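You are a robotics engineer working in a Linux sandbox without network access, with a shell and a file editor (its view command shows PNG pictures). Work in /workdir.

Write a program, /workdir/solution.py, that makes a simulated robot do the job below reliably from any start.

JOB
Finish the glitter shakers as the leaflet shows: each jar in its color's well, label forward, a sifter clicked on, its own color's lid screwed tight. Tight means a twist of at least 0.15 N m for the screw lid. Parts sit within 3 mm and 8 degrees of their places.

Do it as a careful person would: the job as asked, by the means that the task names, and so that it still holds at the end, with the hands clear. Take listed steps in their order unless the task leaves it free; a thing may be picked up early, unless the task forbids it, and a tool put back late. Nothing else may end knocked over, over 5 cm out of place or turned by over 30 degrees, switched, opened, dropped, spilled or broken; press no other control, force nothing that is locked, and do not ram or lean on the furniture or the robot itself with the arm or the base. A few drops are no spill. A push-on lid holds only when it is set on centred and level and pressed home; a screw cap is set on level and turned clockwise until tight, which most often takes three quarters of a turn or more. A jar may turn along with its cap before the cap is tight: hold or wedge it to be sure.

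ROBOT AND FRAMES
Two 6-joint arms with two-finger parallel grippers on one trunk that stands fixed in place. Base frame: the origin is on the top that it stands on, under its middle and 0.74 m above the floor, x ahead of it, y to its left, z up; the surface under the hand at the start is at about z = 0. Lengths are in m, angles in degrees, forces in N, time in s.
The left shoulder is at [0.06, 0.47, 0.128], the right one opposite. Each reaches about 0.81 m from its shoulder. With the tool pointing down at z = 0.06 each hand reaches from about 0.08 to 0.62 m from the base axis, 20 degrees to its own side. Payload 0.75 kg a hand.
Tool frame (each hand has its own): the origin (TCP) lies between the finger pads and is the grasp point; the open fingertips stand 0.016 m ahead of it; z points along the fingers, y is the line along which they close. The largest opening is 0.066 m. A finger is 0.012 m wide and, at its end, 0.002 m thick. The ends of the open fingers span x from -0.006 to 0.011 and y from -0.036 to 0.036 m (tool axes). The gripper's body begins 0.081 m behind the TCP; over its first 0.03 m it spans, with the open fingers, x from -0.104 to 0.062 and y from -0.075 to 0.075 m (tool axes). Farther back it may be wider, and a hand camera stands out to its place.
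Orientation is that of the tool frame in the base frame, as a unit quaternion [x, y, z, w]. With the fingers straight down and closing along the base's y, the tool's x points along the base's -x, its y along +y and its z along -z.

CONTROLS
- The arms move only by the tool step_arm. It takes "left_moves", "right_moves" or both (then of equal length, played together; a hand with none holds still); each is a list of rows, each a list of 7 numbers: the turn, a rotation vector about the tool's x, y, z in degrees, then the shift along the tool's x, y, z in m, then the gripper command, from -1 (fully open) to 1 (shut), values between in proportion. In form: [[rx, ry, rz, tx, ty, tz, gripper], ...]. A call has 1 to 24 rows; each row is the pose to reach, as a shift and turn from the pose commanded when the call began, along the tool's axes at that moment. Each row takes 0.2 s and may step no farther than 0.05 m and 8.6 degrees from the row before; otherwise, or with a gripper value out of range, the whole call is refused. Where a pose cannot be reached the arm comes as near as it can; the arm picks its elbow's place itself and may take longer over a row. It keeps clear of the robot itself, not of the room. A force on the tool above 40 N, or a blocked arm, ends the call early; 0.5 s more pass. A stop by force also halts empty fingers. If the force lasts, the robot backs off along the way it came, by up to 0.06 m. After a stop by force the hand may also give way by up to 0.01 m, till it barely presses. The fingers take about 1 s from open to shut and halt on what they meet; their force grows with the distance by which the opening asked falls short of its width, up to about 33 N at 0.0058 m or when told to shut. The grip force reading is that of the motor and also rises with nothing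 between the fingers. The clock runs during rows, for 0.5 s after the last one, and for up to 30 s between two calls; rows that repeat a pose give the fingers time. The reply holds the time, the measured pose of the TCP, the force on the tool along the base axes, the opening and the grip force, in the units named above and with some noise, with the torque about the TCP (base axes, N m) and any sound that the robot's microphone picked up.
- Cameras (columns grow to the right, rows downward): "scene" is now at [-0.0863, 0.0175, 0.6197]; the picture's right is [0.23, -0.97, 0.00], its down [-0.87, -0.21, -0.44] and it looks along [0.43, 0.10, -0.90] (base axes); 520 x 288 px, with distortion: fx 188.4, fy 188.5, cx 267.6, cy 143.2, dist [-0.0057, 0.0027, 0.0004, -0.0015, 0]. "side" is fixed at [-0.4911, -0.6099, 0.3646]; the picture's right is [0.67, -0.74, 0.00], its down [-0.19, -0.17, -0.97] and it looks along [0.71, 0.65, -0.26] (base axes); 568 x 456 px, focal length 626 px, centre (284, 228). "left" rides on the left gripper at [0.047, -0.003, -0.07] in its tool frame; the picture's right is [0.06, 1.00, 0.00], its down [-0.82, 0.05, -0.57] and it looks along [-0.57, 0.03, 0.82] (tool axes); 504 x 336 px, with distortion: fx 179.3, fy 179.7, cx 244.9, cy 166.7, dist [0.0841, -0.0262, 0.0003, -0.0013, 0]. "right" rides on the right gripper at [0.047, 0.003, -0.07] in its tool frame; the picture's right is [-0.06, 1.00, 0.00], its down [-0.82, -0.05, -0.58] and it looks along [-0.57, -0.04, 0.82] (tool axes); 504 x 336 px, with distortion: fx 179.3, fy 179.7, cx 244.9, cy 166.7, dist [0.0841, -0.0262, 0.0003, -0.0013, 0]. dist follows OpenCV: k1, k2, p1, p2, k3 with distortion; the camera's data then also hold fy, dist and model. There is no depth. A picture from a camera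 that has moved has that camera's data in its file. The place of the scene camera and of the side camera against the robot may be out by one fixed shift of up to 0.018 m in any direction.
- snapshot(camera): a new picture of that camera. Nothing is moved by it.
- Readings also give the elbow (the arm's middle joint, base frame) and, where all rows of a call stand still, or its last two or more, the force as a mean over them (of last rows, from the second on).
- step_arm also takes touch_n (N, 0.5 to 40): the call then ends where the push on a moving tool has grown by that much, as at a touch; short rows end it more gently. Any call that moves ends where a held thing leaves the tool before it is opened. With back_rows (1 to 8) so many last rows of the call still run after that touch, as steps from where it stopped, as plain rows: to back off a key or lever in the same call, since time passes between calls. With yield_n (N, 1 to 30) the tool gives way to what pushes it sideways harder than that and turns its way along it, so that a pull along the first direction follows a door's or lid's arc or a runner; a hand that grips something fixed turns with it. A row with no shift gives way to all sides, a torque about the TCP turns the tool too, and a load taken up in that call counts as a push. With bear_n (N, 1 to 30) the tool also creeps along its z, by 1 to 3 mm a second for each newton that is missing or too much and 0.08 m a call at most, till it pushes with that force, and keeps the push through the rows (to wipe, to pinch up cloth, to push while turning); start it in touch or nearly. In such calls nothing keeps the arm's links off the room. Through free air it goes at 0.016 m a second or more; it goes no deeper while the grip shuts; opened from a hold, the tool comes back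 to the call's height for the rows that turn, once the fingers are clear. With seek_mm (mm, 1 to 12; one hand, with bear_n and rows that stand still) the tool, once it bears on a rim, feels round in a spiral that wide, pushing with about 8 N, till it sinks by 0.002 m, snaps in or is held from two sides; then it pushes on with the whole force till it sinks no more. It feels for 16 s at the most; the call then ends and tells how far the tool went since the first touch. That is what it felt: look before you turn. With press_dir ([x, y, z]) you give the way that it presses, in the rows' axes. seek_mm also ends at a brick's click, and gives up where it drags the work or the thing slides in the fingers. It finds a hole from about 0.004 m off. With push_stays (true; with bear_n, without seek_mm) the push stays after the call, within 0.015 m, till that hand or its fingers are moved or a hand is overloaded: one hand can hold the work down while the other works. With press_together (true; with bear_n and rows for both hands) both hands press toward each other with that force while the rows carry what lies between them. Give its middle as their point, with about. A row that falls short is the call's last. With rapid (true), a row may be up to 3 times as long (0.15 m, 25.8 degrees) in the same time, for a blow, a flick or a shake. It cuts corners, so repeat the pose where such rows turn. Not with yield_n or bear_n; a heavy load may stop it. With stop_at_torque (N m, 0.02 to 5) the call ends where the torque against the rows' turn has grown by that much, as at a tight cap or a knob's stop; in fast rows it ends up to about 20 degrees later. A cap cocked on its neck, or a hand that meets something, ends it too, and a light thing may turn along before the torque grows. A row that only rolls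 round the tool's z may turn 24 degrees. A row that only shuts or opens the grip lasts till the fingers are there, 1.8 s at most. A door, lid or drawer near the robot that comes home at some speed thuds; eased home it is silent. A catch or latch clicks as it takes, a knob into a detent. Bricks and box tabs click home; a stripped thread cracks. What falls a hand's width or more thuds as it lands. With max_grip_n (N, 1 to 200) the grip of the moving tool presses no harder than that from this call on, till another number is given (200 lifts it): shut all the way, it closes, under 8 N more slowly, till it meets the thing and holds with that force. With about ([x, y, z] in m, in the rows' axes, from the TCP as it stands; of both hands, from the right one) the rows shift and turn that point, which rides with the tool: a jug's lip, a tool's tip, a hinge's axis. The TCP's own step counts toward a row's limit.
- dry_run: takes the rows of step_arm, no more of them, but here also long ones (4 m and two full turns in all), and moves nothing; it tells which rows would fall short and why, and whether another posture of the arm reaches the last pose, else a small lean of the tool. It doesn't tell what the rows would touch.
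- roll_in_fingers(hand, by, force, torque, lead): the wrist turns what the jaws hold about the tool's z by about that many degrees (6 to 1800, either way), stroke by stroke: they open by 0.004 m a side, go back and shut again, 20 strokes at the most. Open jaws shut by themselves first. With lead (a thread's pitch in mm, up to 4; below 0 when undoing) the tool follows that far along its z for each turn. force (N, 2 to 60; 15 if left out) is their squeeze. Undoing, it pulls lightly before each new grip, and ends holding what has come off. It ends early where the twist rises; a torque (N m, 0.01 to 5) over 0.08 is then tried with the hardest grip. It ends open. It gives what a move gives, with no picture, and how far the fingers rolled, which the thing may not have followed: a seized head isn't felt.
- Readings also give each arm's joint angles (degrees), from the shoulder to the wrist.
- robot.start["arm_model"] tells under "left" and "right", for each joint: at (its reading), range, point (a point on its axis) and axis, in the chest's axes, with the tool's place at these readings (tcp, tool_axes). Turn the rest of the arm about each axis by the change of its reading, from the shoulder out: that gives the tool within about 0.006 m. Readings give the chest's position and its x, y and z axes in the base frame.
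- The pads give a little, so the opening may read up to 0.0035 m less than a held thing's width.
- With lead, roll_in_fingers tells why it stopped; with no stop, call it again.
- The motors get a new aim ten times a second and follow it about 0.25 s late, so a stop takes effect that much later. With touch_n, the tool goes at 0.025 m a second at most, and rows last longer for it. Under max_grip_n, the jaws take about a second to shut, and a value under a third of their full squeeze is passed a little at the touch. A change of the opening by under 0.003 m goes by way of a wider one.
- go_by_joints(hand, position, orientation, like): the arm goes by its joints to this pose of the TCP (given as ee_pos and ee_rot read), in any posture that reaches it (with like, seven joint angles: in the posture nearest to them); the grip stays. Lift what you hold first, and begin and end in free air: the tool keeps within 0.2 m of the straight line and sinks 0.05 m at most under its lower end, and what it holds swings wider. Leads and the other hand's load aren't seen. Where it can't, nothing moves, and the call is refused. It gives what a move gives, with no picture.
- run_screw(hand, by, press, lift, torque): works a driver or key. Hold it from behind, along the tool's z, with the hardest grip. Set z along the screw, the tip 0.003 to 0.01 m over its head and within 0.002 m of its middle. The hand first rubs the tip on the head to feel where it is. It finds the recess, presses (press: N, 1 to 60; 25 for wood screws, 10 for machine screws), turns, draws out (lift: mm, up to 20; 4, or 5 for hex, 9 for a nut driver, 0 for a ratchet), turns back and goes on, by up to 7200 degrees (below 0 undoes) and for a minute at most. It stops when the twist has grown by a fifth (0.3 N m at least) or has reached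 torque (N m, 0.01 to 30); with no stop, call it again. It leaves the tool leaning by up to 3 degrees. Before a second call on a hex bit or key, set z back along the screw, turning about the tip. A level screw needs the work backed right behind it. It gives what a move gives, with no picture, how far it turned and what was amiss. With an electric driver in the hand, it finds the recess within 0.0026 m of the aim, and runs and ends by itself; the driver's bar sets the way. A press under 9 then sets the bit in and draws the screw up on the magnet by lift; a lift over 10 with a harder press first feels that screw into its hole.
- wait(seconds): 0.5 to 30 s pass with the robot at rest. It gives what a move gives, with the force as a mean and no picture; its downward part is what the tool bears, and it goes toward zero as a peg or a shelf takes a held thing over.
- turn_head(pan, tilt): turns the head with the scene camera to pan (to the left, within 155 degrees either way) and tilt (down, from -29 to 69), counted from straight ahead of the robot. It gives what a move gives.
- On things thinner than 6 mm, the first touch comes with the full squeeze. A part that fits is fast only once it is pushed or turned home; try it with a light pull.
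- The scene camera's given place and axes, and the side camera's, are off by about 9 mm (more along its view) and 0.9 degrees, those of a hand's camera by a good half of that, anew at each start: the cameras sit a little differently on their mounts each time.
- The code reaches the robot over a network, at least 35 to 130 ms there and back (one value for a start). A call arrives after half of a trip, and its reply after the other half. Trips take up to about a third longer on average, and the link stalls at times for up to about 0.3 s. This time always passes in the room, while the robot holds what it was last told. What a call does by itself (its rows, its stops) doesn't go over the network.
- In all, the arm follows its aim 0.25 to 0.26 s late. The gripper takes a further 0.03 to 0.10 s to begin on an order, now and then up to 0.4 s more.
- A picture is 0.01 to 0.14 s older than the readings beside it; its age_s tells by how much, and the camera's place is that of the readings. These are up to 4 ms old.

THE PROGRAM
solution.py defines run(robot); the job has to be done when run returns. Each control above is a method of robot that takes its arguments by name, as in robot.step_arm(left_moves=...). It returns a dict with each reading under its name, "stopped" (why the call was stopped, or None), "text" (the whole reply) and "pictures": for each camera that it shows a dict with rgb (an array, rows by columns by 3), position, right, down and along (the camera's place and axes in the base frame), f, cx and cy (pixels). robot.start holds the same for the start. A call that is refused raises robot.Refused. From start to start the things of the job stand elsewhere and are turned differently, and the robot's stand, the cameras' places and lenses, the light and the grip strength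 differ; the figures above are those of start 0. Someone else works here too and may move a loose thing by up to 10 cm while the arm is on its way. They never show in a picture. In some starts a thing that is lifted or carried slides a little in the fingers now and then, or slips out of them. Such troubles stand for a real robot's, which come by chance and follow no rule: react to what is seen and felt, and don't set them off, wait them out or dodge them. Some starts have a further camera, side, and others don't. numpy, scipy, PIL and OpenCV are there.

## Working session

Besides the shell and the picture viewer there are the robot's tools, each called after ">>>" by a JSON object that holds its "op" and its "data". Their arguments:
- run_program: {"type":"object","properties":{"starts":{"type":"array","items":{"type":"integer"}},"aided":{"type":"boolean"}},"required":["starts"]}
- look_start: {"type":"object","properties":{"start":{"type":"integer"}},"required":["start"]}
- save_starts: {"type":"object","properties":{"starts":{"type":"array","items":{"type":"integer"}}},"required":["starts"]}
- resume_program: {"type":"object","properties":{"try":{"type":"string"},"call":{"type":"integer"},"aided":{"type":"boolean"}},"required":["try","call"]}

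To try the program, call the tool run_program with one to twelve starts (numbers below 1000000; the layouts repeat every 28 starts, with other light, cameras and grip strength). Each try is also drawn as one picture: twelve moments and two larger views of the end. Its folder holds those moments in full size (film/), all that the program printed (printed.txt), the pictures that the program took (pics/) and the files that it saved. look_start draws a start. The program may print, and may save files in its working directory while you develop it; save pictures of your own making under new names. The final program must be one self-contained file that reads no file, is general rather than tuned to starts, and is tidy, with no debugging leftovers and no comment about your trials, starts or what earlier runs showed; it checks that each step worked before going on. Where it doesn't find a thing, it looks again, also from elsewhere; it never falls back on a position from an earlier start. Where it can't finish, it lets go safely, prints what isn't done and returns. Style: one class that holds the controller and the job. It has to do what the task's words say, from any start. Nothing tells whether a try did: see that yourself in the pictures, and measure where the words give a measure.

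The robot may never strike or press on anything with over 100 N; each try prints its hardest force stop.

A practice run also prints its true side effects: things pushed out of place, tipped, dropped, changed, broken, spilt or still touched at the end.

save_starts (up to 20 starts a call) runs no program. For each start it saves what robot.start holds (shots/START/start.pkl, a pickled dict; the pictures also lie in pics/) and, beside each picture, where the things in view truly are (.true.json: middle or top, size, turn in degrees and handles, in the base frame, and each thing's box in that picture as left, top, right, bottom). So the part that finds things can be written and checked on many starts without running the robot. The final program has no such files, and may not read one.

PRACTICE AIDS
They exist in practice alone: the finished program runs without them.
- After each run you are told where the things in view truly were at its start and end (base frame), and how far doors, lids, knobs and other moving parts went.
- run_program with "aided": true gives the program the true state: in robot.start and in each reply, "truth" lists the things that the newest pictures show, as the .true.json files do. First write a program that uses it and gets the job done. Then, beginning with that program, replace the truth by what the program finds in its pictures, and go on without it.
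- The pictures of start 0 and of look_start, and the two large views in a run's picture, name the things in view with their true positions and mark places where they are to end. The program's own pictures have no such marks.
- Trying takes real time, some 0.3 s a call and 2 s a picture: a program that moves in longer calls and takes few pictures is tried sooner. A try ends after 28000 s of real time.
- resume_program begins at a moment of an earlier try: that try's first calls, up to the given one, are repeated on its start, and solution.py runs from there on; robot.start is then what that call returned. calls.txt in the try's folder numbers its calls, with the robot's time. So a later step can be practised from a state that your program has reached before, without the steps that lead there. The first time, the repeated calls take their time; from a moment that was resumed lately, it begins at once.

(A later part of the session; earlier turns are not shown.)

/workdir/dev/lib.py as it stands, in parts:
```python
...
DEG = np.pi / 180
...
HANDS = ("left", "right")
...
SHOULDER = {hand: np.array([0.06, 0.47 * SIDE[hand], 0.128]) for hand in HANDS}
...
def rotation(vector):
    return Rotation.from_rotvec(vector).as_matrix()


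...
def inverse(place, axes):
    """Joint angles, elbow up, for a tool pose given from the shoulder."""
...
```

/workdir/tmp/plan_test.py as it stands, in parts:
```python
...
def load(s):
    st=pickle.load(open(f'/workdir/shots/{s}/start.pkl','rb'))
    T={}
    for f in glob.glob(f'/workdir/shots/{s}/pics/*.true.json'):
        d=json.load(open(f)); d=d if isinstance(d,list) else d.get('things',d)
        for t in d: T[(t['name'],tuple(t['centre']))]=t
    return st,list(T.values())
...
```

>>> {"op": "run_program", "data": {"starts": [1,19,3], "aided": true}}

```text
start 1: the program ran to its end; ended at 240 s after 165 calls; force stops 0; side effects: none; picture: runs/006_start1/film.png
truly, at the start (base frame, m): shaker caddy middle [0.249, 0.051, 0.019], turned -179.0 degrees; glitter jar middle [0.316, 0.15, 0.044], turned 139.0 degrees; glitter jar middle [0.12, 0.28, 0.044], turned -65.0 degrees; glitter jar middle [0.259, 0.333, 0.048], turned 169.0 degrees; glitter jar middle [0.42, 0.288, 0.044], turned 129.0 degrees; sifter middle [0.289, -0.33, 0.009], turned -65.0 degrees; screw lid middle [0.247, -0.078, 0.011], turned 148.0 degrees; sifter middle [0.066, -0.071, 0.005], turned -7.0 degrees; screw lid middle [-0.001, -0.205, 0.011], turned 147.0 degrees; sifter middle [0.099, -0.184, 0.005], turned 6.0 degrees; screw lid middle [0.342, -0.263, 0.015], turned 101.0 degrees; sifter middle [0.278, -0.22, 0.009], turned -157.0 degrees; screw lid middle [0.146, -0.064, 0.011], turned -156.0 degrees; shaker leaflet middle [0.52, 0.0, 0.133], turned -90.0 degrees; lid tray middle [0.265, -0.285, 0.005], turned -90.0 degrees; jar tray middle [0.26, 0.285, 0.005], turned -90.0 degrees
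truly, at the end (base frame, m): shaker caddy middle [0.249, 0.051, 0.019], turned -179.0 degrees; glitter jar middle [0.357, 0.053, 0.054], turned -179.0 degrees; glitter jar middle [0.284, 0.051, 0.054], turned 180.0 degrees; glitter jar middle [0.259, 0.333, 0.048], turned 169.0 degrees; glitter jar middle [0.14, 0.049, 0.054], turned 179.0 degrees; sifter middle [0.289, -0.33, 0.009], turned -65.0 degrees; screw lid middle [0.247, -0.078, 0.011], turned 148.0 degrees; sifter middle [0.066, -0.071, 0.005], turned -7.0 degrees; screw lid middle [-0.001, -0.205, 0.011], turned 147.0 degrees; sifter middle [0.099, -0.184, 0.005], turned 6.0 degrees; screw lid middle [0.342, -0.263, 0.015], turned 101.0 degrees; sifter middle [0.21, -0.032, 0.005], turned -117.0 degrees; screw lid middle [0.146, -0.064, 0.011], turned -156.0 degrees; lid tray middle [0.265, -0.285, 0.005], turned -90.0 degrees; shaker leaflet middle [0.52, 0.0, 0.133], turned -90.0 degrees; jar tray middle [0.26, 0.285, 0.005], turned -90.0 degrees
Traceback (most recent call last):
  File "solution.py", line 1152, in run
    try: main(J)
         ~~~~^^^
  File "solution.py", line 1139, in main
    g = J.choose_grip(part, i); h = g.hand
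  File "solution.py", line 964, in choose_grip
    raise Trouble(f"no hand can get at the {part.kind}")
<run_path>.Trouble: no hand can get at the sifter

start 19: the program ran to its end; ended at 65 s after 30 calls; force stops 0; side effects: none; picture: runs/006_start19/film.png
truly, at the start (base frame, m): shaker caddy middle [0.23, 0.05, 0.019], turned -90.0 degrees; glitter jar middle [0.472, 0.335, 0.044], turned -98.0 degrees; glitter jar middle [0.025, 0.258, 0.044], turned -125.0 degrees; glitter jar middle [0.364, 0.096, 0.044], turned 117.0 degrees; glitter jar middle [0.052, 0.169, 0.044], turned -88.0 degrees; sifter middle [0.099, -0.113, 0.005], turned -151.0 degrees; screw lid middle [0.022, -0.143, 0.011], turned 161.0 degrees; sifter middle [0.206, -0.259, 0.009], turned -102.0 degrees; screw lid middle [0.333, -0.049, 0.011], turned 177.0 degrees; sifter middle [0.318, -0.291, 0.009], turned 179.0 degrees; screw lid middle [0.066, 0.078, 0.011], turned -11.0 degrees; sifter middle [0.386, -0.313, 0.009], turned -63.0 degrees; screw lid middle [0.146, -0.044, 0.011], turned -100.0 degrees; lid tray middle [0.265, -0.235, 0.005], turned -90.0 degrees; shaker leaflet middle [0.524, 0.055, 0.133], turned -91.0 degrees; teal t-shirt middle [0.343, -0.471, 0.032], its own corners (two of the hem, then the upper outer ends) [[0.264, -0.475, 0.001], [0.336, -0.467, 0.001], [0.392, -0.569, 0.001], [0.288, -0.394, 0.001]], the middle of its top edge [0.427, -0.493, 0.005], 20% lying open
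truly, at the end (base frame, m): shaker caddy middle [0.23, 0.05, 0.019], turned -90.0 degrees; glitter jar middle [0.472, 0.335, 0.044], turned -98.0 degrees; glitter jar middle [0.025, 0.258, 0.044], turned -125.0 degrees; glitter jar middle [0.364, 0.096, 0.044], turned 117.0 degrees; glitter jar middle [0.052, 0.169, 0.044], turned -88.0 degrees; sifter middle [0.099, -0.113, 0.005], turned -151.0 degrees; screw lid middle [0.022, -0.143, 0.011], turned 161.0 degrees; sifter middle [0.206, -0.259, 0.009], turned -102.0 degrees; screw lid middle [0.333, -0.049, 0.011], turned 177.0 degrees; sifter middle [0.318, -0.291, 0.009], turned 179.0 degrees; screw lid middle [0.066, 0.078, 0.011], turned -11.0 degrees; sifter middle [0.386, -0.313, 0.009], turned -63.0 degrees; screw lid middle [0.146, -0.044, 0.011], turned -100.0 degrees; purple sock middle [0.183, -0.79, 0.004], its own corners (two of the hem, then the upper outer ends) [[0.282, -0.683, 0.005], [0.128, -0.752, 0.005], [0.118, -0.927, 0.006], [0.175, -0.927, 0.007]], the middle of its top edge [0.201, -0.767, 0.001], 100% lying open; purple sock middle [-0.037, -0.79, 0.004], its own corners (two of the hem, then the upper outer ends) [[0.062, -0.683, 0.005], [-0.092, -0.752, 0.005], [-0.102, -0.927, 0.006], [-0.045, -0.927, 0.007]], the middle of its top edge [-0.019, -0.767, 0.001], 100% lying open; teal t-shirt middle [0.343, -0.471, 0.032], its own corners (two of the hem, then the upper outer ends) [[0.264, -0.475, 0.001], [0.336, -0.467, 0.001], [0.392, -0.569, 0.001], [0.288, -0.394, 0.001]], the middle of its top edge [0.427, -0.493, 0.005], 20% lying open
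Traceback (most recent call last):
  File "solution.py", line 1152, in run
    try: main(J)
         ~~~~^^^
  File "solution.py", line 1137, in main
    part = min([t for t in J.things if t.kind == kind and t.seat is None and t.colour in (None, COLOURS[i])], key=lambda t: norm(t.place - J.seat_of('jar', i)))
ValueError: min() iterable argument is empty

start 3: the program ran to its end; ended at 65 s after 30 calls; force stops 0; side effects: none; picture: runs/006_start3/film.png
truly, at the start (base frame, m): shaker caddy middle [0.328, 0.067, 0.019], turned -90.0 degrees; glitter jar middle [0.503, 0.398, 0.044], turned 57.0 degrees; glitter jar middle [0.275, 0.499, 0.044], turned -10.0 degrees; glitter jar middle [0.223, 0.326, 0.044], turned -112.0 degrees; glitter jar middle [0.353, 0.486, 0.044], turned -75.0 degrees; sifter middle [0.474, -0.311, 0.009], turned 21.0 degrees; screw lid middle [0.237, -0.032, 0.011], turned 130.0 degrees; sifter middle [0.193, 0.058, 0.005], turned -39.0 degrees; screw lid middle [0.182, -0.11, 0.011], turned -64.0 degrees; sifter middle [0.478, -0.243, 0.009], turned -11.0 degrees; screw lid middle [0.108, -0.109, 0.011], turned 122.0 degrees; sifter middle [0.551, -0.267, 0.005], turned 160.0 degrees; screw lid middle [0.457, -0.014, 0.011], turned -23.0 degrees; lid tray middle [0.365, -0.235, 0.005], turned -90.0 degrees; jar tray middle [0.36, 0.335, 0.005], turned -90.0 degrees; shaker leaflet middle [0.62, 0.05, 0.133], turned -90.0 degrees
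truly, at the end (base frame, m): shaker caddy middle [0.328, 0.067, 0.019], turned -90.0 degrees; glitter jar middle [0.503, 0.398, 0.044], turned 57.0 degrees; glitter jar middle [0.275, 0.499, 0.044], turned -10.0 degrees; glitter jar middle [0.223, 0.326, 0.044], turned -112.0 degrees; glitter jar middle [0.353, 0.486, 0.044], turned -75.0 degrees; sifter middle [0.474, -0.311, 0.009], turned 21.0 degrees; screw lid middle [0.237, -0.032, 0.011], turned 130.0 degrees; sifter middle [0.193, 0.058, 0.005], turned -39.0 degrees; screw lid middle [0.182, -0.11, 0.011], turned -64.0 degrees; sifter middle [0.478, -0.243, 0.009], turned -11.0 degrees; screw lid middle [0.108, -0.109, 0.011], turned 122.0 degrees; sifter middle [0.551, -0.267, 0.005], turned 160.0 degrees; screw lid middle [0.457, -0.014, 0.011], turned -23.0 degrees; purple sock middle [0.283, -0.79, 0.004], its own corners (two of the hem, then the upper outer ends) [[0.382, -0.683, 0.005], [0.228, -0.752, 0.005], [0.218, -0.927, 0.006], [0.275, -0.927, 0.007]], the middle of its top edge [0.301, -0.767, 0.001], 100% lying open; purple sock middle [0.063, -0.79, 0.004], its own corners (two of the hem, then the upper outer ends) [[0.162, -0.683, 0.005], [0.008, -0.752, 0.005], [-0.002, -0.927, 0.006], [0.055, -0.927, 0.007]], the middle of its top edge [0.081, -0.767, 0.001], 100% lying open
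Traceback (most recent call last):
  File "solution.py", line 1152, in run
    try: main(J)
         ~~~~^^^
  File "solution.py", line 1137, in main
    part = min([t for t in J.things if t.kind == kind and t.seat is None and t.colour in (None, COLOURS[i])], key=lambda t: norm(t.place - J.seat_of('jar', i)))
ValueError: min() iterable argument is empty
```

```bash
cd /workdir; head -3 runs/006_start19/out.txt runs/006_start3/out.txt | cut -c1-200; cut -c1-260 runs/006_start1/out.txt | head -75
```

```text
==> runs/006_start19/out.txt <==
[('j', 'white'), ('j', 'white'), ('j', 'white'), ('j', 'purple'), ('l', 'pink'), ('l', 'white'), ('l', 'green'), ('l', 'purple')]
calib left fingers 1.0 [ 0.51  0.05  0.17 -1.    1.33  0.88 -0.07  0.04] [2.16 0.63 2.33 1.04 1.98 1.85] [-0.03 -0.38 -0.21]
calib right fingers 1.0 [ 1.2   0.1  -0.02 -4.04 -0.22 -2.33 -0.05 -0.01] [-1.67  1.57  1.32  1.03 -1.52  2.15] [ 0.29 -0.04 -0.2 ]

==> runs/006_start3/out.txt <==
[('j', 'white'), ('j', 'white'), ('j', 'green'), ('j', 'white'), ('l', 'pink'), ('l', 'white'), ('l', 'green'), ('l', 'purple')]
calib left fingers 1.0 [-0.77  0.17 -0.18  3.03 -0.08  0.56  0.12 -0.04] [-1.85 -1.04  1.56 -2.47 -5.22 -2.63] [-0.71 -0.06  0.26]
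calib right fingers 1.0 [-0.7  -0.06  0.14  1.88  1.52 -0.59 -0.12  0.  ] [ 2.04 -0.46  1.39  0.14 -6.94 -0.79] [ 0.54  0.42 -0.27]
[('j', 'pink'), ('j', 'white'), ('j', 'green'), ('j', 'purple'), ('l', 'pink'), ('l', 'white'), ('l', 'green'), ('l', 'purple')]
calib left fingers 1.0 [ 0.12 -0.22 -0.03 -0.06  0.5   2.71 -0.05 -0.01] [ 0.57  0.3   1.16  2.66 -2.77  0.15] [-0.18  0.09 -0.02]
calib right fingers 1.0 [-0.27 -0.27  0.33  2.11 -0.65  1.72 -0.01  0.07] [ 0.7  -1.53  1.83 -5.51 -6.31  5.29] [ 0.19 -0.2  -0.04]
== jar 0 left t 67.8
  look 36 ['jpi 0.77 [ 0.27 -0.64  1.99]'] moved [0.38 0.01 0.37]
   at #39 foot-ref [ 0.58  0.09 -0.6 ] F [-0.6  0.   0.9] T [0.06 0.06 0.01] gap 58.0 gf 0 left joints allow a turn about the tool's z of: [180.0, -160.0]
   shut #40 foot-ref [ 0.39  0.35 -1.7 ] F [ 0.8 -0.5  6.6] T [0.08 0.1  0.01] gap 40.1 gf 28 left_mean force: [0.07, -0.83, 5.07] | right_mean force: [0.27, -0.86, 0.26] | left joints allow a turn about the tool's z of: [180.0, -160.0]
   lift #41 foot-ref [ 0.24  2.26 26.39] F [ 0.2  0.5 -3. ] T [-0.05 -0.07 -0.02] gap 40.1 gf 28 left joints allow a turn about the tool's z of: [180.0, -160.0]
  look 44 ['c 0.92 [ 0.92 -0.31  1.71]'] moved [ 0.18 -0.24  0.  ]
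   hover #50 foot-ref [-1.1   1.91 35.49] F [ 3.2 -5.8 -0.1] T [ 0.04  0.05 -0.01] gap 40.1 gf 28 left joints allow a turn about the tool's z of: [230.0, -110.0]
   in 24 #52 foot-ref [-0.1   0.62 23.79] F [ 0.  -1.4  1. ] T [0.   0.04 0.02] gap 40.1 gf 28 left joints allow a turn about the tool's z of: [230.0, -110.0]
   in 12 #53 foot-ref [-0.32  0.74 13.99] F [ 1.2 -2.3  1.1] T [-0.03  0.   -0.03] gap 40.1 gf 28 left joints allow a turn about the tool's z of: [230.0, -110.0]
   in 4 #54 foot-ref [0.39 0.14 8.49] F [-0.3  0.  11.4] T [ 0.32 -0.09  0.01] gap 40.1 gf 28 left joints allow a turn about the tool's z of: [230.0, -110.0]
   in 0 #55 foot-ref [ 0.62 -0.88  8.18] F [-0.8  2.4 15.1] T [0.32 0.05 0.02] gap 40.1 gf 28 left joints allow a turn about the tool's z of: [230.0, -110.0]
   open #56 foot-ref [-2.04  0.2   0.21] F [-0.2  0.2  1.3] T [ 0.01 -0.01  0.01] gap 49.1 gf 0 left_mean force: [0.1, -0.02, 4.47] | right_mean force: [0.11, -0.37, 0.1] | left joints allow a turn about the tool's z of: [230.0, -110.0]
  look 58 ['jpi 0.86 [-0.14 -0.96  2.98]'] moved [ 0.01 -0.55  2.36]
   truth {'name': 'glitter jar', 'centre': [0.357, 0.053, 0.054], 'size': [0.041, 0.041, 0.087], 'yaw': -179.0, 'tilt': 0, 'foot_top_z': [0.01, 0.097]} | caddy [0.249, 0.051, 0.019] -179.0
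== jar 1 left t 99.4
  look 61 ['jwh 0.59 [ 2.53 -1.03  0.1 ]'] moved [1.12 0.2  0.23]
   at #68 foot-ref [0.8  0.47 0.3 ] F [-0.4 -0.4  0.9] T [-0.03  0.01 -0.01] gap 58.1 gf 0 left joints allow a turn about the tool's z of: [180.0, -160.0]
   shut #69 foot-ref [ 1.39  0.93 -0.1 ] F [0.4 0.9 7. ] T [ 0.02 -0.05 -0.03] gap 40.2 gf 28 left_mean force: [-0.72, -0.1, 5.91] | right_mean force: [0.07, -0.11, -0.2] | left joints allow a turn about the tool's z of: [180.0, -160.0]
   lift #70 foot-ref [-1.32 -1.08 31.78] F [-0.3 -0.8 -2.2] T [-0.07 -0.02 -0.01] gap 40.2 gf 28 left joints allow a turn about the tool's z of: [180.0, -160.0]
  look 74 ['c 0.94 [ 0.58  0.64 -0.01]'] moved [ 0.07  0.02 -0.  ]
   hover #80 foot-ref [-1.63 -0.81 38.18] F [ 1.2 -3.9 -0.8] T [0.02 0.   0.  ] gap 40.2 gf 28 left joints allow a turn about the tool's z of: [60.0, -290.0]
   in 24 #82 foot-ref [ 3.79 -0.13 21.66] F [ 1.8 -0.4  0.5] T [0.02 0.04 0.02] gap 40.2 gf 28 left joints allow a turn about the tool's z of: [60.0, -290.0]
   in 12 #83 foot-ref [ 3.16 -0.99 12.94] F [ 1.3 -0.8  1.9] T [ 0.11 -0.06  0.04] gap 40.2 gf 28 left joints allow a turn about the tool's z of: [60.0, -290.0]
   in 4 #84 foot-ref [ 3.47 -0.62  5.33] F [ 1.6 -0.6  0.4] T [ 0.05 -0.07  0.03] gap 40.2 gf 28 left joints allow a turn about the tool's z of: [60.0, -290.0]
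   in 0 #85 foot-ref [ 3.37 -0.33  3.72] F [ 1.9 -1.5  0.1] T [ 0.12 -0.05  0.01] gap 40.2 gf 28 left joints allow a turn about the tool's z of: [60.0, -290.0]
   in -2 #86 foot-ref [ 3.38 -1.15  1.92] F [ 0.9  1.1 12.3] T [ 0.21 -0.07  0.02] gap 40.2 gf 28 left joints allow a turn about the tool's z of: [60.0, -290.0]
   in -4 #87 foot-ref [ 3.5  -1.48  1.81] F [ 0.7  1.7 14.3] T [0.44 0.05 0.  ] gap 40.2 gf 28 left joints allow a turn about the tool's z of: [60.0, -290.0]
   open #88 foot-ref [ 0.38 -0.52 -4.21] F [ 0.5 -0.3  2. ] T [0.08 0.02 0.02] gap 49.2 gf 0 left_mean force: [0.24, -0.37, 3.75] | right_mean force: [0.13, -0.39, -0.19] | left joints allow a turn about the tool's z of: [60.0, -290.0]
  look 90 ['jwh 0.68 [-0.44 -0.26  0.98]'] moved [-0.52 -0.26  0.91]
   truth {'name': 'glitter jar', 'centre': [0.284, 0.051, 0.054], 'size': [0.041, 0.041, 0.087], 'yaw': 180.0, 'tilt': 0, 'foot_top_z': [0.01, 0.097]} | caddy [0.249, 0.051, 0.019] -179.0
== jar 3 left t 137.6
  look 94 ['jpu 0.83 [ 0.96 -0.5   0.99]'] moved [ 0.34 -0.45  0.43]
   at #99 foot-ref [-0.56 -0.27 -0.46] F [ 3.  -3.2 -0.8] T [0.06 0.05 0.04] gap 58.2 gf 0 left joints allow a turn about the tool's z of: [150.0, -190.0]
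   shut #100 foot-ref [-0.27  0.23 -0.26] F [ 2.2 -1.4 -0.2] T [ 0.04  0.04 -0.04] gap 40.3 gf 28 left_mean force: [2.39, -1.6, -0.39] | right_mean force: [0.18, -0.04, 0.0] | left joints allow a turn about the tool's z of: [150.0, -190.0]
   lift #101 foot-ref [ 0.82  0.5  26.89] F [ 0.1  0.2 -2.7] T [-0.07 -0.08  0.04] gap 40.3 gf 28 left joints allow a turn about the tool's z of: [150.0, -190.0]
  look 104 ['c 0.92 [-0.52  0.89 -0.96]'] moved [-0.01  0.13 -0.  ]
   hover #106 foot-ref [-0.33 -0.24 37.05] F [ 1.6 -3.1 -0.9] T [0.   0.02 0.  ] gap 40.3 gf 28 left joints allow a turn about the tool's z of: [250.0, -90.0]
   in 24 #108 foot-ref [ 0.18  0.21 24.33] F [-0.2 -1.1  1.4] T [ 0.09 -0.02 -0.03] gap 40.3 gf 28 left joints allow a turn about the tool's z of: [250.0, -90.0]
   in 12 #109 foot-ref [-0.01  0.22 13.9 ] F [ 0.1 -1.9  0.7] T [ 0.03 -0.01  0.02] gap 40.3 gf 28 left joints allow a turn about the tool's z of: [250.0, -90.0]
   in 4 #110 foot-ref [-0.11  0.36  5.38] F [-0.5 -1.3  0.8] T [0.04 0.   0.  ] gap 40.3 gf 28 left joints allow a turn about the tool's z of: [250.0, -90.0]
   in 0 #111 foot-ref [-0.21  0.34  2.07] F [ 0.4 -2.8  1.1] T [ 0.09 -0.03  0.02] gap 40.3 gf 28 left joints allow a turn about the tool's z of: [250.0, -90.0]
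   in -2 #112 foot-ref [-0.01  0.34  0.87] F [-0.2 -1.9  1.4] T [0.03 0.03 0.04] gap 40.3 gf 27 left joints allow a turn about the tool's z of: [250.0, -90.0]
   in -4 #113 foot-ref [-0.01  0.43  0.06] F [-0.6 -0.8  9.7] T [ 0.3   0.02 -0.01] gap 40.3 gf 28 left joints allow a turn about the tool's z of: [250.0, -90.0]
   open #114 foot-ref [-0.34  1.54 -2.43] F [-0.2 -1.   1.5] T [0.08 0.02 0.  ] gap 49.3 gf 0 left_mean force: [-0.11, -0.47, 3.02] | right_mean force: [-0.17, -0.3, -0.42] | left joints allow a turn about the tool's z of: [250.0, -90.0]
  look 116 ['jpu 0.68 [0.86 0.89 0.62]'] moved [0.7  0.79 0.66]
   truth {'name': 'glitter jar', 'centre': [0.14, 0.049, 0.054], 'size': [0.041, 0.041, 0.087], 'yaw': 179.0, 'tilt': 0, 'foot_top_z': [0.01, 0.097]} | caddy [0.249, 0.051, 0.019] -179.0
== sifter 0 right t 170.1
  look 122 ['s 1.00 [0.18 0.19 0.39]'] moved [0.05 0.06 0.14]
   at #125 foot-ref [ 0.16 -0.51  0.44] F [0.3 0.1 0.9] T [-0.04  0.1  -0.03] gap 54.0 gf 0 right joints allow a turn about the tool's z of: [170.0, -170.0]
   shut #126 foot-ref [-0.31 -0.54 -0.03] F [-1.9 -1.   5.7] T [-0.1  -0.02  0.01] gap 34.8 gf 28 left_mean force: [0.66, 0.96, -0.51] | right_mean force: [-0.19, -0.03, 2.84] | right joints allow a turn about the tool's z of: [170.0, -170.0]
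   lift #127 foot-ref [ 0.15 -0.03 27.89] F [ 0.8  0.2 -2.5] T [ 0.05 -0.02  0.  ] gap 34.8 gf 28 right joints allow a turn about the tool's z of: [170.0, -170.0]
   stand #130 foot-ref [ 0.28 -1.06 -0.44] F [ 0.3 -1.   7.1] T [-0.1   0.13  0.02] gap 34.8 gf 28 right joints allow a turn about the tool's z of: [180.0, -170.0]
   open #131 foot-ref [ 0.28 -0.25 -1.43] F [-0.1 -1.6  5.7] T [0.05 0.11 0.07] gap 44.8 gf 0 left_mean force: [0.25, 1.21, -0.2] | right_mean force: [-0.53, -1.51, 5.03] | right joints allow a turn about the tool's z of: [180.0, -170.0]
  look 133 ['s 0.94 [-0.05  0.45 -0.86]'] moved [-0.22  0.18 -0.89]
   truth {'name': 'sifter', 'centre': [0.196, -0.033, 0.005], 'size': [0.036, 0.036, 0.01], 'yaw': -132.0, 'tilt': 0, 'foot_top_z': [0.0, 0.01]} | caddy [0.249, 0.051, 0.019] -179.0
== sifter 0 right t 198.6
  look 136 ['s 0.94 [-0.19  0.17 -0.44]'] moved [-0.1   0.02 -0.21]
   at #140 foot-ref [-0.36  0.65  0.43] F [-1.  -3.2  1.7] T [-0.01 -0.02  0.02] gap 53.8 gf 0 right joints allow a turn about the tool's z of: [180.0, -170.0]
   shut #141 foot-ref [-0.2   2.5   0.42] F [-0.4 -2.7 -0.4] T [ 0.05 -0.05  0.03] gap 34.8 gf 28 left_mean force: [0.23, 0.7, 0.19] | right_mean force: [-0.73, -2.42, 0.21] | right joints allow a turn about the tool's z of: [180.0, -170.0]
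   lift #142 foot-ref [-0.32 -2.62 28.53] F [ 0.3  1.1 -2.1] T [ 0.05  0.   -0.03] gap 34.8 gf 28 right joints allow a turn about the tool's z of: [180.0, -170.0]
   stand #146 foot-ref [ 0.88  0.11 -1.35] F [-0.6 -2.2  6.5] T [-0.12 -0.04 -0.02] gap 34.8 gf 28 right joints allow a turn about the tool's z of: [20.0, -10.0]
   open #147 foot-ref [ 0.01  0.91 -2.22] F [-0.8  0.9  9.3] T [-0.32 -0.03 -0.03] gap 45.0 gf 0 left_mean force: [0.31, 0.45, 0.31] | right_mean force: [-0.09, 0.6, 8.15] | right joints allow a turn about the tool's z of: [20.0, -10.0]
  look 149 ['s 0.81 [-0.54  1.13 -1.07]'] moved [-0.46  0.93 -1.03]
   truth {'name': 'sifter', 'centre': [0.062, 0.09, 0.005], 'size': [0.036, 0.036, 0.01], 'yaw': -12.0, 'tilt': 0, 'foot_top_z': [0.0, 0.01]} | caddy [0.249, 0.051, 0.019] -179.0
== sifter 1 right t 219.9
  look 152 ['s 0.97 [-1.6  -0.76 -2.56]'] moved [-0.5  -0.25 -0.97]
   at #156 foot-ref [-0.63 -0.27  0.2 ] F [-0.1  5.6  0.2] T [-0.07  0.   -0.05] gap 53.8 gf 0 right joints allow a turn about the tool's z of: [280.0, -10.0]
   shut #157 foot-ref [ 0.11 -0.24  0.42] F [-0.2  1.3 -0.2] T [ 0.05  0.02 -0.01] gap 34.8 gf 28 left_mean force: [-0.06, 0.25, -0.14] | right_mean force: [-0.1, 4.0, 0.65] | right joints allow a turn about the tool's z of: [280.0, -10.0]
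   lift #158 foot-ref [ 0.18 -1.84 25.63] F [-0.8  1.1 -1.3] T [0.06 0.01 0.04] gap 34.8 gf 28 right joints allow a turn about the tool's z of: [280.0, -10.0]
   stand #162 foot-ref [-0.34 -0.2  -2.1 ] F [0.6 0.7 6.3] T [-0.16  0.1   0.02] gap 34.8 gf 28 right joints allow a turn about the tool's z of: [190.0, -150.0]
   open #163 foot-ref [ 3.79 -0.22 -2.02] F [ 0.1 -0.9  4.3] T [-0.01  0.06  0.02] gap 44.6 gf 0 left_mean force: [0.11, 0.0, 0.12] | right_mean force: [0.83, -0.36, 5.1] | right joints allow a turn about the tool's z of: [190.0, -150.0]
  look 165 ['s 0.94 [-0.27 -0.44 -1.06]'] moved [-0.2  -0.39 -1.06]
```

```bash
cd /workdir && cat > dev/aims.py <<'EOF'
import sys,pickle
exec(open('/workdir/dev/lib.py').read())
np.set_printoptions(precision=2, suppress=True, linewidth=200)
def aims(path):
    L=pickle.load(open(path,'rb')); cur={}; out=[]
    for n,(name,k,r) in enumerate(L['log'],1):
        if isinstance(r,str): continue
        if name=='go_by_joints': cur[k['hand']]=(np.array(k['position']),Rotation.from_quat(k['orientation']).as_matrix())
        elif name=='step_arm':
            for h in HANDS:
                if h+'_moves' in k and h in cur:
                    row=np.array(k[h+'_moves'][-1]); p,a=cur[h]
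                    cur[h]=(p+a@row[3:6],a@rotation(row[:3]*DEG))
                    if r['stopped']: del cur[h]
        elif name=='roll_in_fingers': cur.pop(k['hand'],None)
        if 'left_ee_pos' not in r: continue
        for h in cur:
            aim=inverse(cur[h][0]-SHOULDER[h],cur[h][1]); rd=inverse(np.array(r[h+'_ee_pos'])-SHOULDER[h],Rotation.from_quat(r[h+'_ee_rot']).as_matrix())
            out.append(Record(n=n,h=h,aim=aim/DEG,rd=rd/DEG,t=r['time'],moved=h+'_moves' in k or k.get('hand')==h,rows=len(k.get(h+'_moves',[])),F=np.array(r[h+'_wrist_force']),gap=r[h+'_finger_gap']))
    return out
if __name__=='__main__':
    A=[a for a in aims(sys.argv[1]) if a.h==sys.argv[2]]; lo,hi=int(sys.argv[3]),int(sys.argv[4])
    for p,a in zip(A,A[1:]):
        if lo<=a.n<=hi: print(a.n,'%.1f'%(a.t-p.t),a.rows,'daim',a.aim-p.aim,'drd',a.rd-p.rd,'lag',a.aim-a.rd,a.F)
EOF
python3 dev/aims.py runs/006_start1/log.pkl left 37 88 | cut -c1-200
```

```text
37 1.2 2 daim [ 0.34  1.13  1.81  0.   -3.21  1.24] drd [ 0.17  1.28  1.55 -0.07 -3.15  1.13] lag [ 0.44 -0.28  0.11  0.08 -0.39  0.32] [ 0.  -0.2  1.5]
38 1.4 4 daim [ 0.11  3.2   4.04  0.   -7.28 -0.  ] drd [ 0.24  3.31  3.97  0.   -7.28  0.23] lag [ 0.31 -0.38  0.19  0.08 -0.39  0.09] [-0.6  0.   0.9]
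40 1.8 1 daim [0. 0. 0. 0. 0. 0.] drd [-0.04 -0.03  0.28  0.07 -0.35 -0.07] lag [ 0.35 -0.36 -0.09  0.01 -0.04  0.16] [ 0.8 -0.5  6.6]
41 1.4 4 daim [ 0.   -3.58 -3.37 -0.    5.33  0.  ] drd [ 0.16 -1.96 -2.64 -0.02  5.26  0.32] lag [ 0.19 -1.98 -0.83  0.04  0.03 -0.16] [ 0.2  0.5 -3. ]
43 3.4 13 daim [ -3.1   19.23 -33.01  -0.27  15.2  -45.58] drd [ -2.76  18.13 -34.59  -0.21  15.54 -45.38] lag [-0.15 -0.88  0.75 -0.03 -0.3  -0.36] [ 0.2 -0.5  1.2]
45 1.1 2 daim [-0.12 -1.27  1.5  -0.   -1.4   0.  ] drd [-0.03  0.06  1.64 -0.   -1.28 -0.03] lag [-0.24 -2.2   0.61 -0.03 -0.42 -0.34] [ 3.7 -3.8  0.4]
46 1.0 2 daim [-0.13 -0.15  0.02 -0.    0.   -0.  ] drd [-0.1  -0.06  0.11  0.   -0.05 -0.1 ] lag [-0.27 -2.29  0.52 -0.03 -0.38 -0.23] [ 3.3 -3.2 -1.4]
47 1.1 2 daim [-0.07 -0.11  0.    0.   -0.    0.  ] drd [-0.05  0.02 -0.03  0.    0.01 -0.05] lag [-0.29 -2.41  0.55 -0.03 -0.39 -0.19] [ 2.8 -3.2 -0.9]
48 1.0 2 daim [-0.04 -0.03  0.   -0.    0.    0.  ] drd [-0.01 -0.02 -0.    0.    0.02 -0.01] lag [-0.32 -2.42  0.55 -0.03 -0.41 -0.18] [ 3.2 -2.3 -0.8]
49 1.0 2 daim [-0.03  0.    0.   -0.   -0.   -0.  ] drd [-0.12 -0.05  0.04  0.    0.   -0.12] lag [-0.23 -2.38  0.51 -0.03 -0.42 -0.05] [ 2.9 -4.4 -0.1]
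50 1.0 2 daim [ 0.63  0.    0.   -0.    0.    0.  ] drd [ 0.08 -0.38  0.92  0.1  -0.61 -0.05] lag [ 0.32 -2.   -0.41 -0.13  0.19 -0.01] [ 3.2 -5.8 -0.1]
52 1.5 4 daim [ 0.    2.14  1.72  0.   -2.35  0.  ] drd [ 0.02  0.61  1.22 -0.03 -2.08  0.03] lag [ 0.3  -0.46  0.09 -0.1  -0.07 -0.04] [ 0.  -1.4  1. ]
53 1.4 4 daim [ 0.    0.58  1.33  0.   -1.91  0.  ] drd [ 0.02  0.34  1.33 -0.07 -1.76  0.04] lag [ 0.28 -0.22  0.09 -0.03 -0.23 -0.07] [ 1.2 -2.3  1.1]
54 1.4 4 daim [-0.59  0.43  0.82 -0.   -1.25  0.  ] drd [ 0.01  0.33  0.5   0.03 -0.99 -0.11] lag [-0.32 -0.12  0.4  -0.07 -0.48  0.04] [-0.3  0.  11.4]
55 1.3 3 daim [ 0.    0.23  0.39 -0.   -0.62  0.  ] drd [-0.08 -0.08  0.2   0.07 -0.44 -0.21] lag [-0.24  0.19  0.59 -0.14 -0.66  0.25] [-0.8  2.4 15.1]
56 1.0 1 daim [0. 0. 0. 0. 0. 0.] drd [-0.19  0.57  0.57  0.03 -0.47  0.03] lag [-0.06 -0.38  0.02 -0.16 -0.18  0.21] [-0.2  0.2  1.3]
57 1.6 5 daim [ 0.   -4.24 -8.12  0.    9.99 -0.  ] drd [-0.09 -2.5  -7.03 -0.13  9.34  0.26] lag [ 0.04 -2.12 -1.08 -0.04  0.47 -0.05] [ 0.4 -0.1 -1.6]
59 1.2 1 daim [0. 0. 0. 0. 0. 0.] drd [ 0.04  0.07 -0.98 -0.06  0.82  0.04] lag [ 0.   -2.19 -0.1   0.03 -0.35 -0.09] [ 1.1 -2.  -0.5]
60 4.3 18 daim [-18.86 -57.23  76.1    0.11 -16.18  45.86] drd [-18.75 -59.02  75.44   0.17 -16.21  45.77] lag [-0.11 -0.4   0.56 -0.04 -0.31  0.  ] [0.1 0.6 1.9]
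62 1.2 2 daim [ 1.    1.35  2.67 -0.19 -3.95 -0.  ] drd [ 0.58  1.26  2.82  0.1  -3.84 -0.23] lag [ 0.31 -0.31  0.41 -0.33 -0.42  0.23] [-0.4 -0.7  1.3]
63 1.4 4 daim [  0.     5.37   5.18  -0.07 -10.59   0.3 ] drd [  0.34   5.5    5.15   0.01 -10.66   0.17] lag [-0.03 -0.45  0.44 -0.4  -0.36  0.36] [-0.9 -0.5  1.6]
64 1.0 2 daim [-0.49 -0.99 -1.39 -0.2   0.    0.  ] drd [ 0.04 -0.56 -0.52 -0.37 -0.12  0.83] lag [-0.57 -0.88 -0.43 -0.23 -0.24 -0.47] [ 0.4  0.3 -2.6]
65 1.0 2 daim [-0.24  0.93  1.35 -0.    0.67 -0.31] drd [-0.19  0.07  0.63 -0.22  0.68 -0.12] lag [-0.62 -0.02  0.29 -0.01 -0.25 -0.66] [-0.3  0.4  0.2]
66 1.1 2 daim [-0.12  0.24 -1.08  0.32 -0.65 -0.27] drd [-0.28  0.37 -0.25  0.08 -0.53 -0.32] lag [-0.46 -0.15 -0.54  0.23 -0.37 -0.6 ] [0.9 1.2 0.6]
67 1.0 2 daim [ 0.85 -0.    0.97  0.14 -0.    0.  ] drd [ 0.05 -0.1   0.1   0.51  0.06 -0.61] lag [ 0.34 -0.05  0.33 -0.14 -0.44  0.01] [-0.4 -0.4  0.9]
69 1.9 1 daim [0. 0. 0. 0. 0. 0.] drd [ 0.31  0.09  0.02 -0.1  -0.03  0.21] lag [ 0.03 -0.14  0.31 -0.04 -0.41 -0.2 ] [0.4 0.9 7. ]
70 1.4 4 daim [-0.8  -4.88 -4.58 -0.35  7.97 -0.  ] drd [-0.63 -4.09 -3.94 -0.28  7.96  0.01] lag [-0.14 -0.93 -0.33 -0.11 -0.4  -0.21] [-0.3 -0.8 -2.2]
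72 3.2 12 daim [  6.34  24.8  -32.71   0.     8.61  67.51] drd [  5.91  24.3  -32.06  -0.14   7.65  66.74] lag [ 0.3  -0.42 -0.99  0.02  0.56  0.56] [-2.   2.6 -1.1]
73 2.8 11 daim [  5.32  24.5  -30.49   0.18   6.44  59.71] drd [  5.36  24.06 -31.05   0.22   7.08  60.1 ] lag [ 0.25  0.03 -0.43 -0.01 -0.09  0.17] [ 0.4 -0.6  1.2]
75 1.1 2 daim [ 0.    0.67  0.65 -0.   -1.32 -0.  ] drd [ 0.16  0.99  0.25 -0.06 -1.08  0.17] lag [ 0.09 -0.29 -0.03  0.04 -0.33 -0.  ] [ 0.  -0.4  0.2]
76 1.0 2 daim [-0.57 -1.53  0.07  0.   -0.08  0.  ] drd [-0.19 -0.02  0.58  0.11 -0.62  0.01] lag [-0.28 -1.8  -0.54 -0.06  0.21 -0.01] [ 1.6 -3.1 -1.5]
77 1.0 2 daim [ 0.   -0.09 -0.41  0.    0.02  0.  ] drd [-0.09 -0.05 -0.06  0.05  0.21  0.01] lag [-0.19 -1.84 -0.88 -0.11  0.02 -0.02] [ 1.3 -2.7 -1.7]
78 1.0 2 daim [ 0.56 -0.06 -0.24 -0.17  0.17 -0.  ] drd [ 0.09 -0.04 -0.03 -0.05 -0.03 -0.13] lag [ 0.29 -1.86 -1.09 -0.23  0.22  0.11] [ 0.3  0.5 -2.5]
79 1.0 2 daim [ 0.   -0.03 -0.22  0.    0.19  0.  ] drd [ 0.06  0.01 -0.43 -0.    0.42  0.06] lag [ 0.23 -1.9  -0.88 -0.23 -0.02  0.05] [-0.2  0.3 -2.5]
80 1.1 2 daim [-0.56 -0.04  0.59 -0.   -0.08 -0.  ] drd [-0.22 -0.03 -0.03 -0.16  0.01  0.05] lag [-0.11 -1.91 -0.27 -0.07 -0.1  -0.  ] [ 1.2 -3.9 -0.8]
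82 1.5 4 daim [ 0.57  2.38  1.62  0.16 -2.37  0.  ] drd [ 0.53  1.31  1.13  0.15 -2.38  0.04] lag [-0.08 -0.83  0.23 -0.07 -0.09 -0.05] [ 1.8 -0.4  0.5]
83 1.5 4 daim [-0.47  0.71  1.23 -0.   -1.94  0.  ] drd [-0.17  0.34  1.18  0.11 -1.83 -0.44] lag [-0.37 -0.46  0.28 -0.19 -0.2   0.39] [ 1.3 -0.8  1.9]
84 1.2 3 daim [ 0.    0.51  0.76 -0.19 -1.27  0.  ] drd [ 0.03  0.53  0.64  0.05 -1.07  0.13] lag [-0.4  -0.48  0.4  -0.43 -0.4   0.26] [ 1.6 -0.6  0.4]
85 1.2 3 daim [ 0.    0.    0.36 -0.   -0.63  0.  ] drd [ 0.01  0.05  0.24 -0.   -0.29  0.01] lag [-0.41 -0.53  0.52 -0.43 -0.74  0.26] [ 1.9 -1.5  0.1]
86 1.3 3 daim [ 0.    0.41  0.18  0.   -0.31 -0.  ] drd [-0.02  0.17  0.08 -0.05 -0.35 -0.  ] lag [-0.39 -0.3   0.62 -0.37 -0.7   0.26] [ 0.9  1.1 12.3]
87 1.2 3 daim [ 0.    0.14  0.18 -0.   -0.31  0.  ] drd [-0.01 -0.14  0.26  0.   -0.38  0.11] lag [-0.38 -0.01  0.53 -0.38 -0.64  0.15] [ 0.7  1.7 14.3]
88 1.0 1 daim [0. 0. 0. 0. 0. 0.] drd [-0.19  0.15  0.97 -0.17 -0.92 -0.02] lag [-0.19 -0.16 -0.44 -0.21  0.28  0.17] [ 0.5 -0.3  2. ]
```

```bash
cd /workdir && python3 dev/aims.py runs/006_start1/log.pkl right 28 60 | cut -c1-170 | awk '{print $1,$2,$3,$12,$13,$14,$15,$16,$17,$18,$19,$20,$21,$22,$23,$24,$25,$26}' | head -14; python3 dev/aims.py runs/005_start6/log.pkl left 22 52 | cut -c1-170
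```

```text
29 3.2 12 drd [ 0.04 -30.04 43.04 0.03 -12.25 70.19] lag [ 0.05 -1.27 -0.16 0.21 -0.08
31 3.4 13 drd [-72.59 -5.52 1.61 0.21 3.81 0.69] lag [-0.42 -1.57 0.22 0.01 0.19 -0.35] [
32 3.3 13 [-67.86 -5.31 1.18 0.07 4.31 -1.12] lag [-0.23 -1.08 -0.26 0. -0.04 -0.15] [ 1.7
33 1.0 0 [ 0.01 -0.02 -0. 0. 0.02 0.01] lag [-0.23 -1.07 -0.26 0. -0.06 -0.16] [
34 3.6 0 [-0. -0.04 -0.02 -0. 0.06 -0.01] lag [-0.23 -1.03 -0.24 0. -0.12 -0.15] [ 0.
35 3.4 0 [-0.04 -0.01 -0.11 -0. 0.11 -0.04] lag [-0.19 -1.02 -0.13 0. -0.23 -0.11] [-0.3 -1.3
37 1.2 0 [ 0.01 -0.02 -0. 0. 0.02 0.01] lag [-0.2 -1. -0.13 0. -0.25 -0.12] [
38 1.4 0 [0. 0. 0. 0. 0. 0.] lag [-0.2 -1. -0.13 0. -0.25 -0.12] [ 0.6
40 1.8 0 [-0.02 -0.01 -0.01 -0. 0.02 -0.02] lag [-0.18 -1. -0.12 0. -0.27 -0.1 ] [
41 1.4 0 [ 0.02 -0.12 0.12 -0.02 -0.16 0.12] lag [-0.2 -0.88 -0.24 0.03 -0.11 -0.22] [
43 3.4 0 [ 0. 0. -0.02 -0. 0.02 -0. ] lag [-0.2 -0.88 -0.22 0.03 -0.13 -0.22]
45 1.1 0 [ 0. 0. -0.02 -0. 0.02 -0. ] lag [-0.2 -0.88 -0.2 0.03 -0.15 -0.22]
46 1.0 0 [ 0.01 -0.02 0.02 0. 0. 0.01] lag [-0.21 -0.86 -0.22 0.03 -0.15 -0.22] [
47 1.1 0 [ 0. 0. -0.02 -0. 0.02 -0. ] lag [-0.21 -0.86 -0.2 0.03 -0.17 -0.22]
22 1.1 2 daim [-0.06  0.11 -0.18 -0.    0.12 -0.  ] drd [-0.22  0.34 -0.41  0.05  0.17 -0.02] lag [ 0.01 -0.43 -0.65 -0.21  0.19  0.25] [-1.5  1.8 -0.3]
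23 1.0 2 daim [-0.38 -5.62  2.01 -0.    3.61 -0.97] drd [-0.13 -5.16  1.55 -0.16  3.29 -0.46] lag [-0.24 -0.89 -0.19 -0.05  0.5  -0.26] [ 1.4 -1.3  0. ]
24 1.1 2 daim [-0.12  0.79 -0.78 -0.    0.2   0.  ] drd [-0.08 -0.04  0.02 -0.    0.02 -0.18] lag [-0.28 -0.06 -0.99 -0.04  0.67 -0.08] [-1.   2.1 -1.1]
25 1.1 2 daim [-0.07  0.17 -0.17  0.    0.18  0.  ] drd [-0.13  0.29 -0.41 -0.18  0.58 -0.08] lag [-0.23 -0.18 -0.75  0.13  0.27  0.01] [-1.3  1.9 -0.9]
26 1.0 2 daim [ 2.42  2.52 -0.88  0.23 -2.44  2.34] drd [ 2.13  2.43 -0.87  0.15 -1.7   2.47] lag [ 0.06 -0.09 -0.76  0.22 -0.47 -0.12] [-0.8  2.7 -0.6]
27 1.2 2 daim [-0.55  0.06  0.    0.08 -0.09 -0.56] drd [-0.31  0.1   0.02  0.2  -0.22 -0.59] lag [-0.18 -0.14 -0.77  0.1  -0.33 -0.09] [ 0.3  1.9 -0.9]
28 1.1 2 daim [ 0.39  0.    0.   -0.    0.    0.  ] drd [ 0.    0.11 -0.01  0.1  -0.4  -0.17] lag [ 0.21 -0.24 -0.76 -0.01  0.07  0.08] [-0.9  0.4  0.4]
29 3.4 14 daim [ -7.47  -5.81   7.61  -0.25  -1.83 -97.04] drd [ -7.01  -5.49   7.12  -0.18  -1.73 -96.7 ] lag [-0.25 -0.57 -0.28 -0.08 -0.04 -0.26] [ 1.4 -1.5  0.4]
31 1.4 2 daim [ 3.68  0.94 -0.88 -0.16  0.79  3.53] drd [ 3.35  0.17 -0.12 -0.19  0.34  3.41] lag [ 0.07  0.21 -1.03 -0.05  0.41 -0.14] [-1.1  1.4 -1. ]
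32 1.1 2 daim [-0.42  0.19 -0.16  0.    0.    0.  ] drd [-0.08  0.25 -0.32  0.06  0.22 -0.2 ] lag [-0.27  0.15 -0.87 -0.11  0.19  0.06] [-1.   1.6 -1.6]
33 1.0 2 daim [ 0.    0.04  0.73  0.   -0.55 -0.  ] drd [ 0.07  0.03 -0.   -0.26 -0.    0.51] lag [-0.34  0.16 -0.13  0.14 -0.35 -0.45] [ 0.8 -0.5  0.1]
34 1.1 2 daim [-2.94  1.7  -5.16  0.24  3.33 -3.2 ] drd [-2.95  1.84 -4.61  0.26  3.3  -3.56] lag [-0.34  0.03 -0.68  0.12 -0.32 -0.1 ] [-1.5  2.  -0.9]
35 1.1 2 daim [-0.05 -0.89  0.74 -0.   -0.68  0.  ] drd [-0.23 -0.13  0.11  0.08 -0.44 -0.25] lag [-0.16 -0.73 -0.06  0.04 -0.56  0.15] [ 0.8 -0.3  0.4]
36 1.1 2 daim [ 0.42 -0.    0.06 -0.   -0.17  0.15] drd [ 0.01  0.06 -0.    0.1  -0.27 -0.01] lag [ 0.25 -0.78  0.01 -0.07 -0.46  0.32] [ 1.4 -2.3  1.1]
37 1.1 2 daim [-0.55 -4.72  5.05 -0.2  -0.19 -0.  ] drd [ 0.02 -4.7   4.99 -0.1  -0.34  0.4 ] lag [-0.32 -0.81  0.07 -0.17 -0.3  -0.08] [ 1.8 -1.4  0.4]
38 1.1 2 daim [-0.06 -0.08  0.06  0.    0.42  0.  ] drd [-0.07 -0.47  0.28 -0.16  0.25 -0.02] lag [-0.32 -0.41 -0.15 -0.01 -0.13 -0.06] [-0.2  1.3  0. ]
39 1.0 2 daim [-0.    0.84 -0.8  -0.    0.   -0.  ] drd [-0.03  0.41 -0.05  0.06  0.05  0.01] lag [-0.29  0.02 -0.89 -0.07 -0.18 -0.07] [-0.9  0.6 -0.8]
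40 3.5 14 daim [ -5.98   8.8   -6.06   0.2   -3.23 -96.26] drd [ -6.17   8.99  -6.19   0.03  -3.02 -96.32] lag [-0.09 -0.18 -0.76  0.1  -0.39 -0.  ] [-0.2  2.1 -1.1]
42 1.3 2 daim [-0.96 -0.93  0.92  0.    0.   -1.  ] drd [-0.81 -0.11  0.07 -0.03  0.04 -0.8 ] lag [-0.24 -0.99  0.09  0.14 -0.43 -0.21] [ 0.8 -1.9  0.7]
43 1.1 2 daim [-0.04 -0.2   0.1   0.   -0.    0.  ] drd [-0.01 -0.02  0.04 -0.   -0.02 -0.01] lag [-0.27 -1.17  0.15  0.14 -0.41 -0.2 ] [ 0.7 -1.6  0. ]
44 1.0 2 daim [-0.03 -0.19  0.08 -0.    0.    0.  ] drd [-0.17 -0.19  0.05  0.06 -0.1  -0.08] lag [-0.13 -1.17  0.18  0.08 -0.31 -0.12] [ 0.7 -2.2 -0.9]
45 1.1 2 daim [-0.   -2.2  -1.29 -0.    2.81 -0.  ] drd [-0.07 -2.44 -0.23 -0.05  2.45 -0.17] lag [-0.06 -0.93 -0.88  0.13  0.05  0.05] [-0.8  0.3 -1.9]
46 1.1 2 daim [ 0.31  1.01 -0.05  0.    0.09  0.  ] drd [-0.07  0.17 -0.12  0.14  0.04 -0.11] lag [ 0.32 -0.09 -0.8  -0.01  0.1   0.16] [-1.6  0.9  0. ]
47 1.1 2 daim [ 0.07  0.    0.   -0.    0.06  0.  ] drd [ 0.01  0.02 -0.04  0.    0.02  0.01] lag [ 0.38 -0.11 -0.76 -0.01  0.15  0.15] [-0.8  0.6 -1.3]
48 1.0 2 daim [ 1.42  1.86 -3.19  0.    1.4   1.44] drd [ 1.4   1.79 -3.    0.05  1.21  1.38] lag [ 0.4  -0.04 -0.95 -0.06  0.33  0.21] [-1.3  2.  -1.6]
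49 1.2 2 daim [ 0.04  0.03 -0.08 -0.18  0.13  0.  ] drd [ 0.18  0.26 -0.27 -0.17  0.29 -0.03] lag [ 0.25 -0.27 -0.75 -0.07  0.18  0.24] [-0.9  0.8 -1. ]
50 1.1 2 daim [-0.55 -0.96  1.03  0.   -0.    0.  ] drd [-0.47 -0.31  0.33  0.05  0.2  -0.01] lag [ 0.17 -0.92 -0.05 -0.12 -0.02  0.25] [ 0.6 -2.5  0.2]
51 3.1 12 daim [ 19.48  12.83 -12.04   0.37  -1.55 103.11] drd [ 19.51  11.98 -11.13   0.24  -1.49 102.88] lag [ 0.13 -0.07 -0.97  0.01 -0.08  0.48] [-2.2  1.5 -1. ]
52 2.9 11 daim [ 16.34  10.04 -11.39  -0.32   1.87  86.28] drd [ 16.21  10.25 -11.6   -0.18   1.83  86.6 ] lag [ 0.27 -0.28 -0.76 -0.12 -0.05  0.16] [-2.   1.3 -0.5]
```

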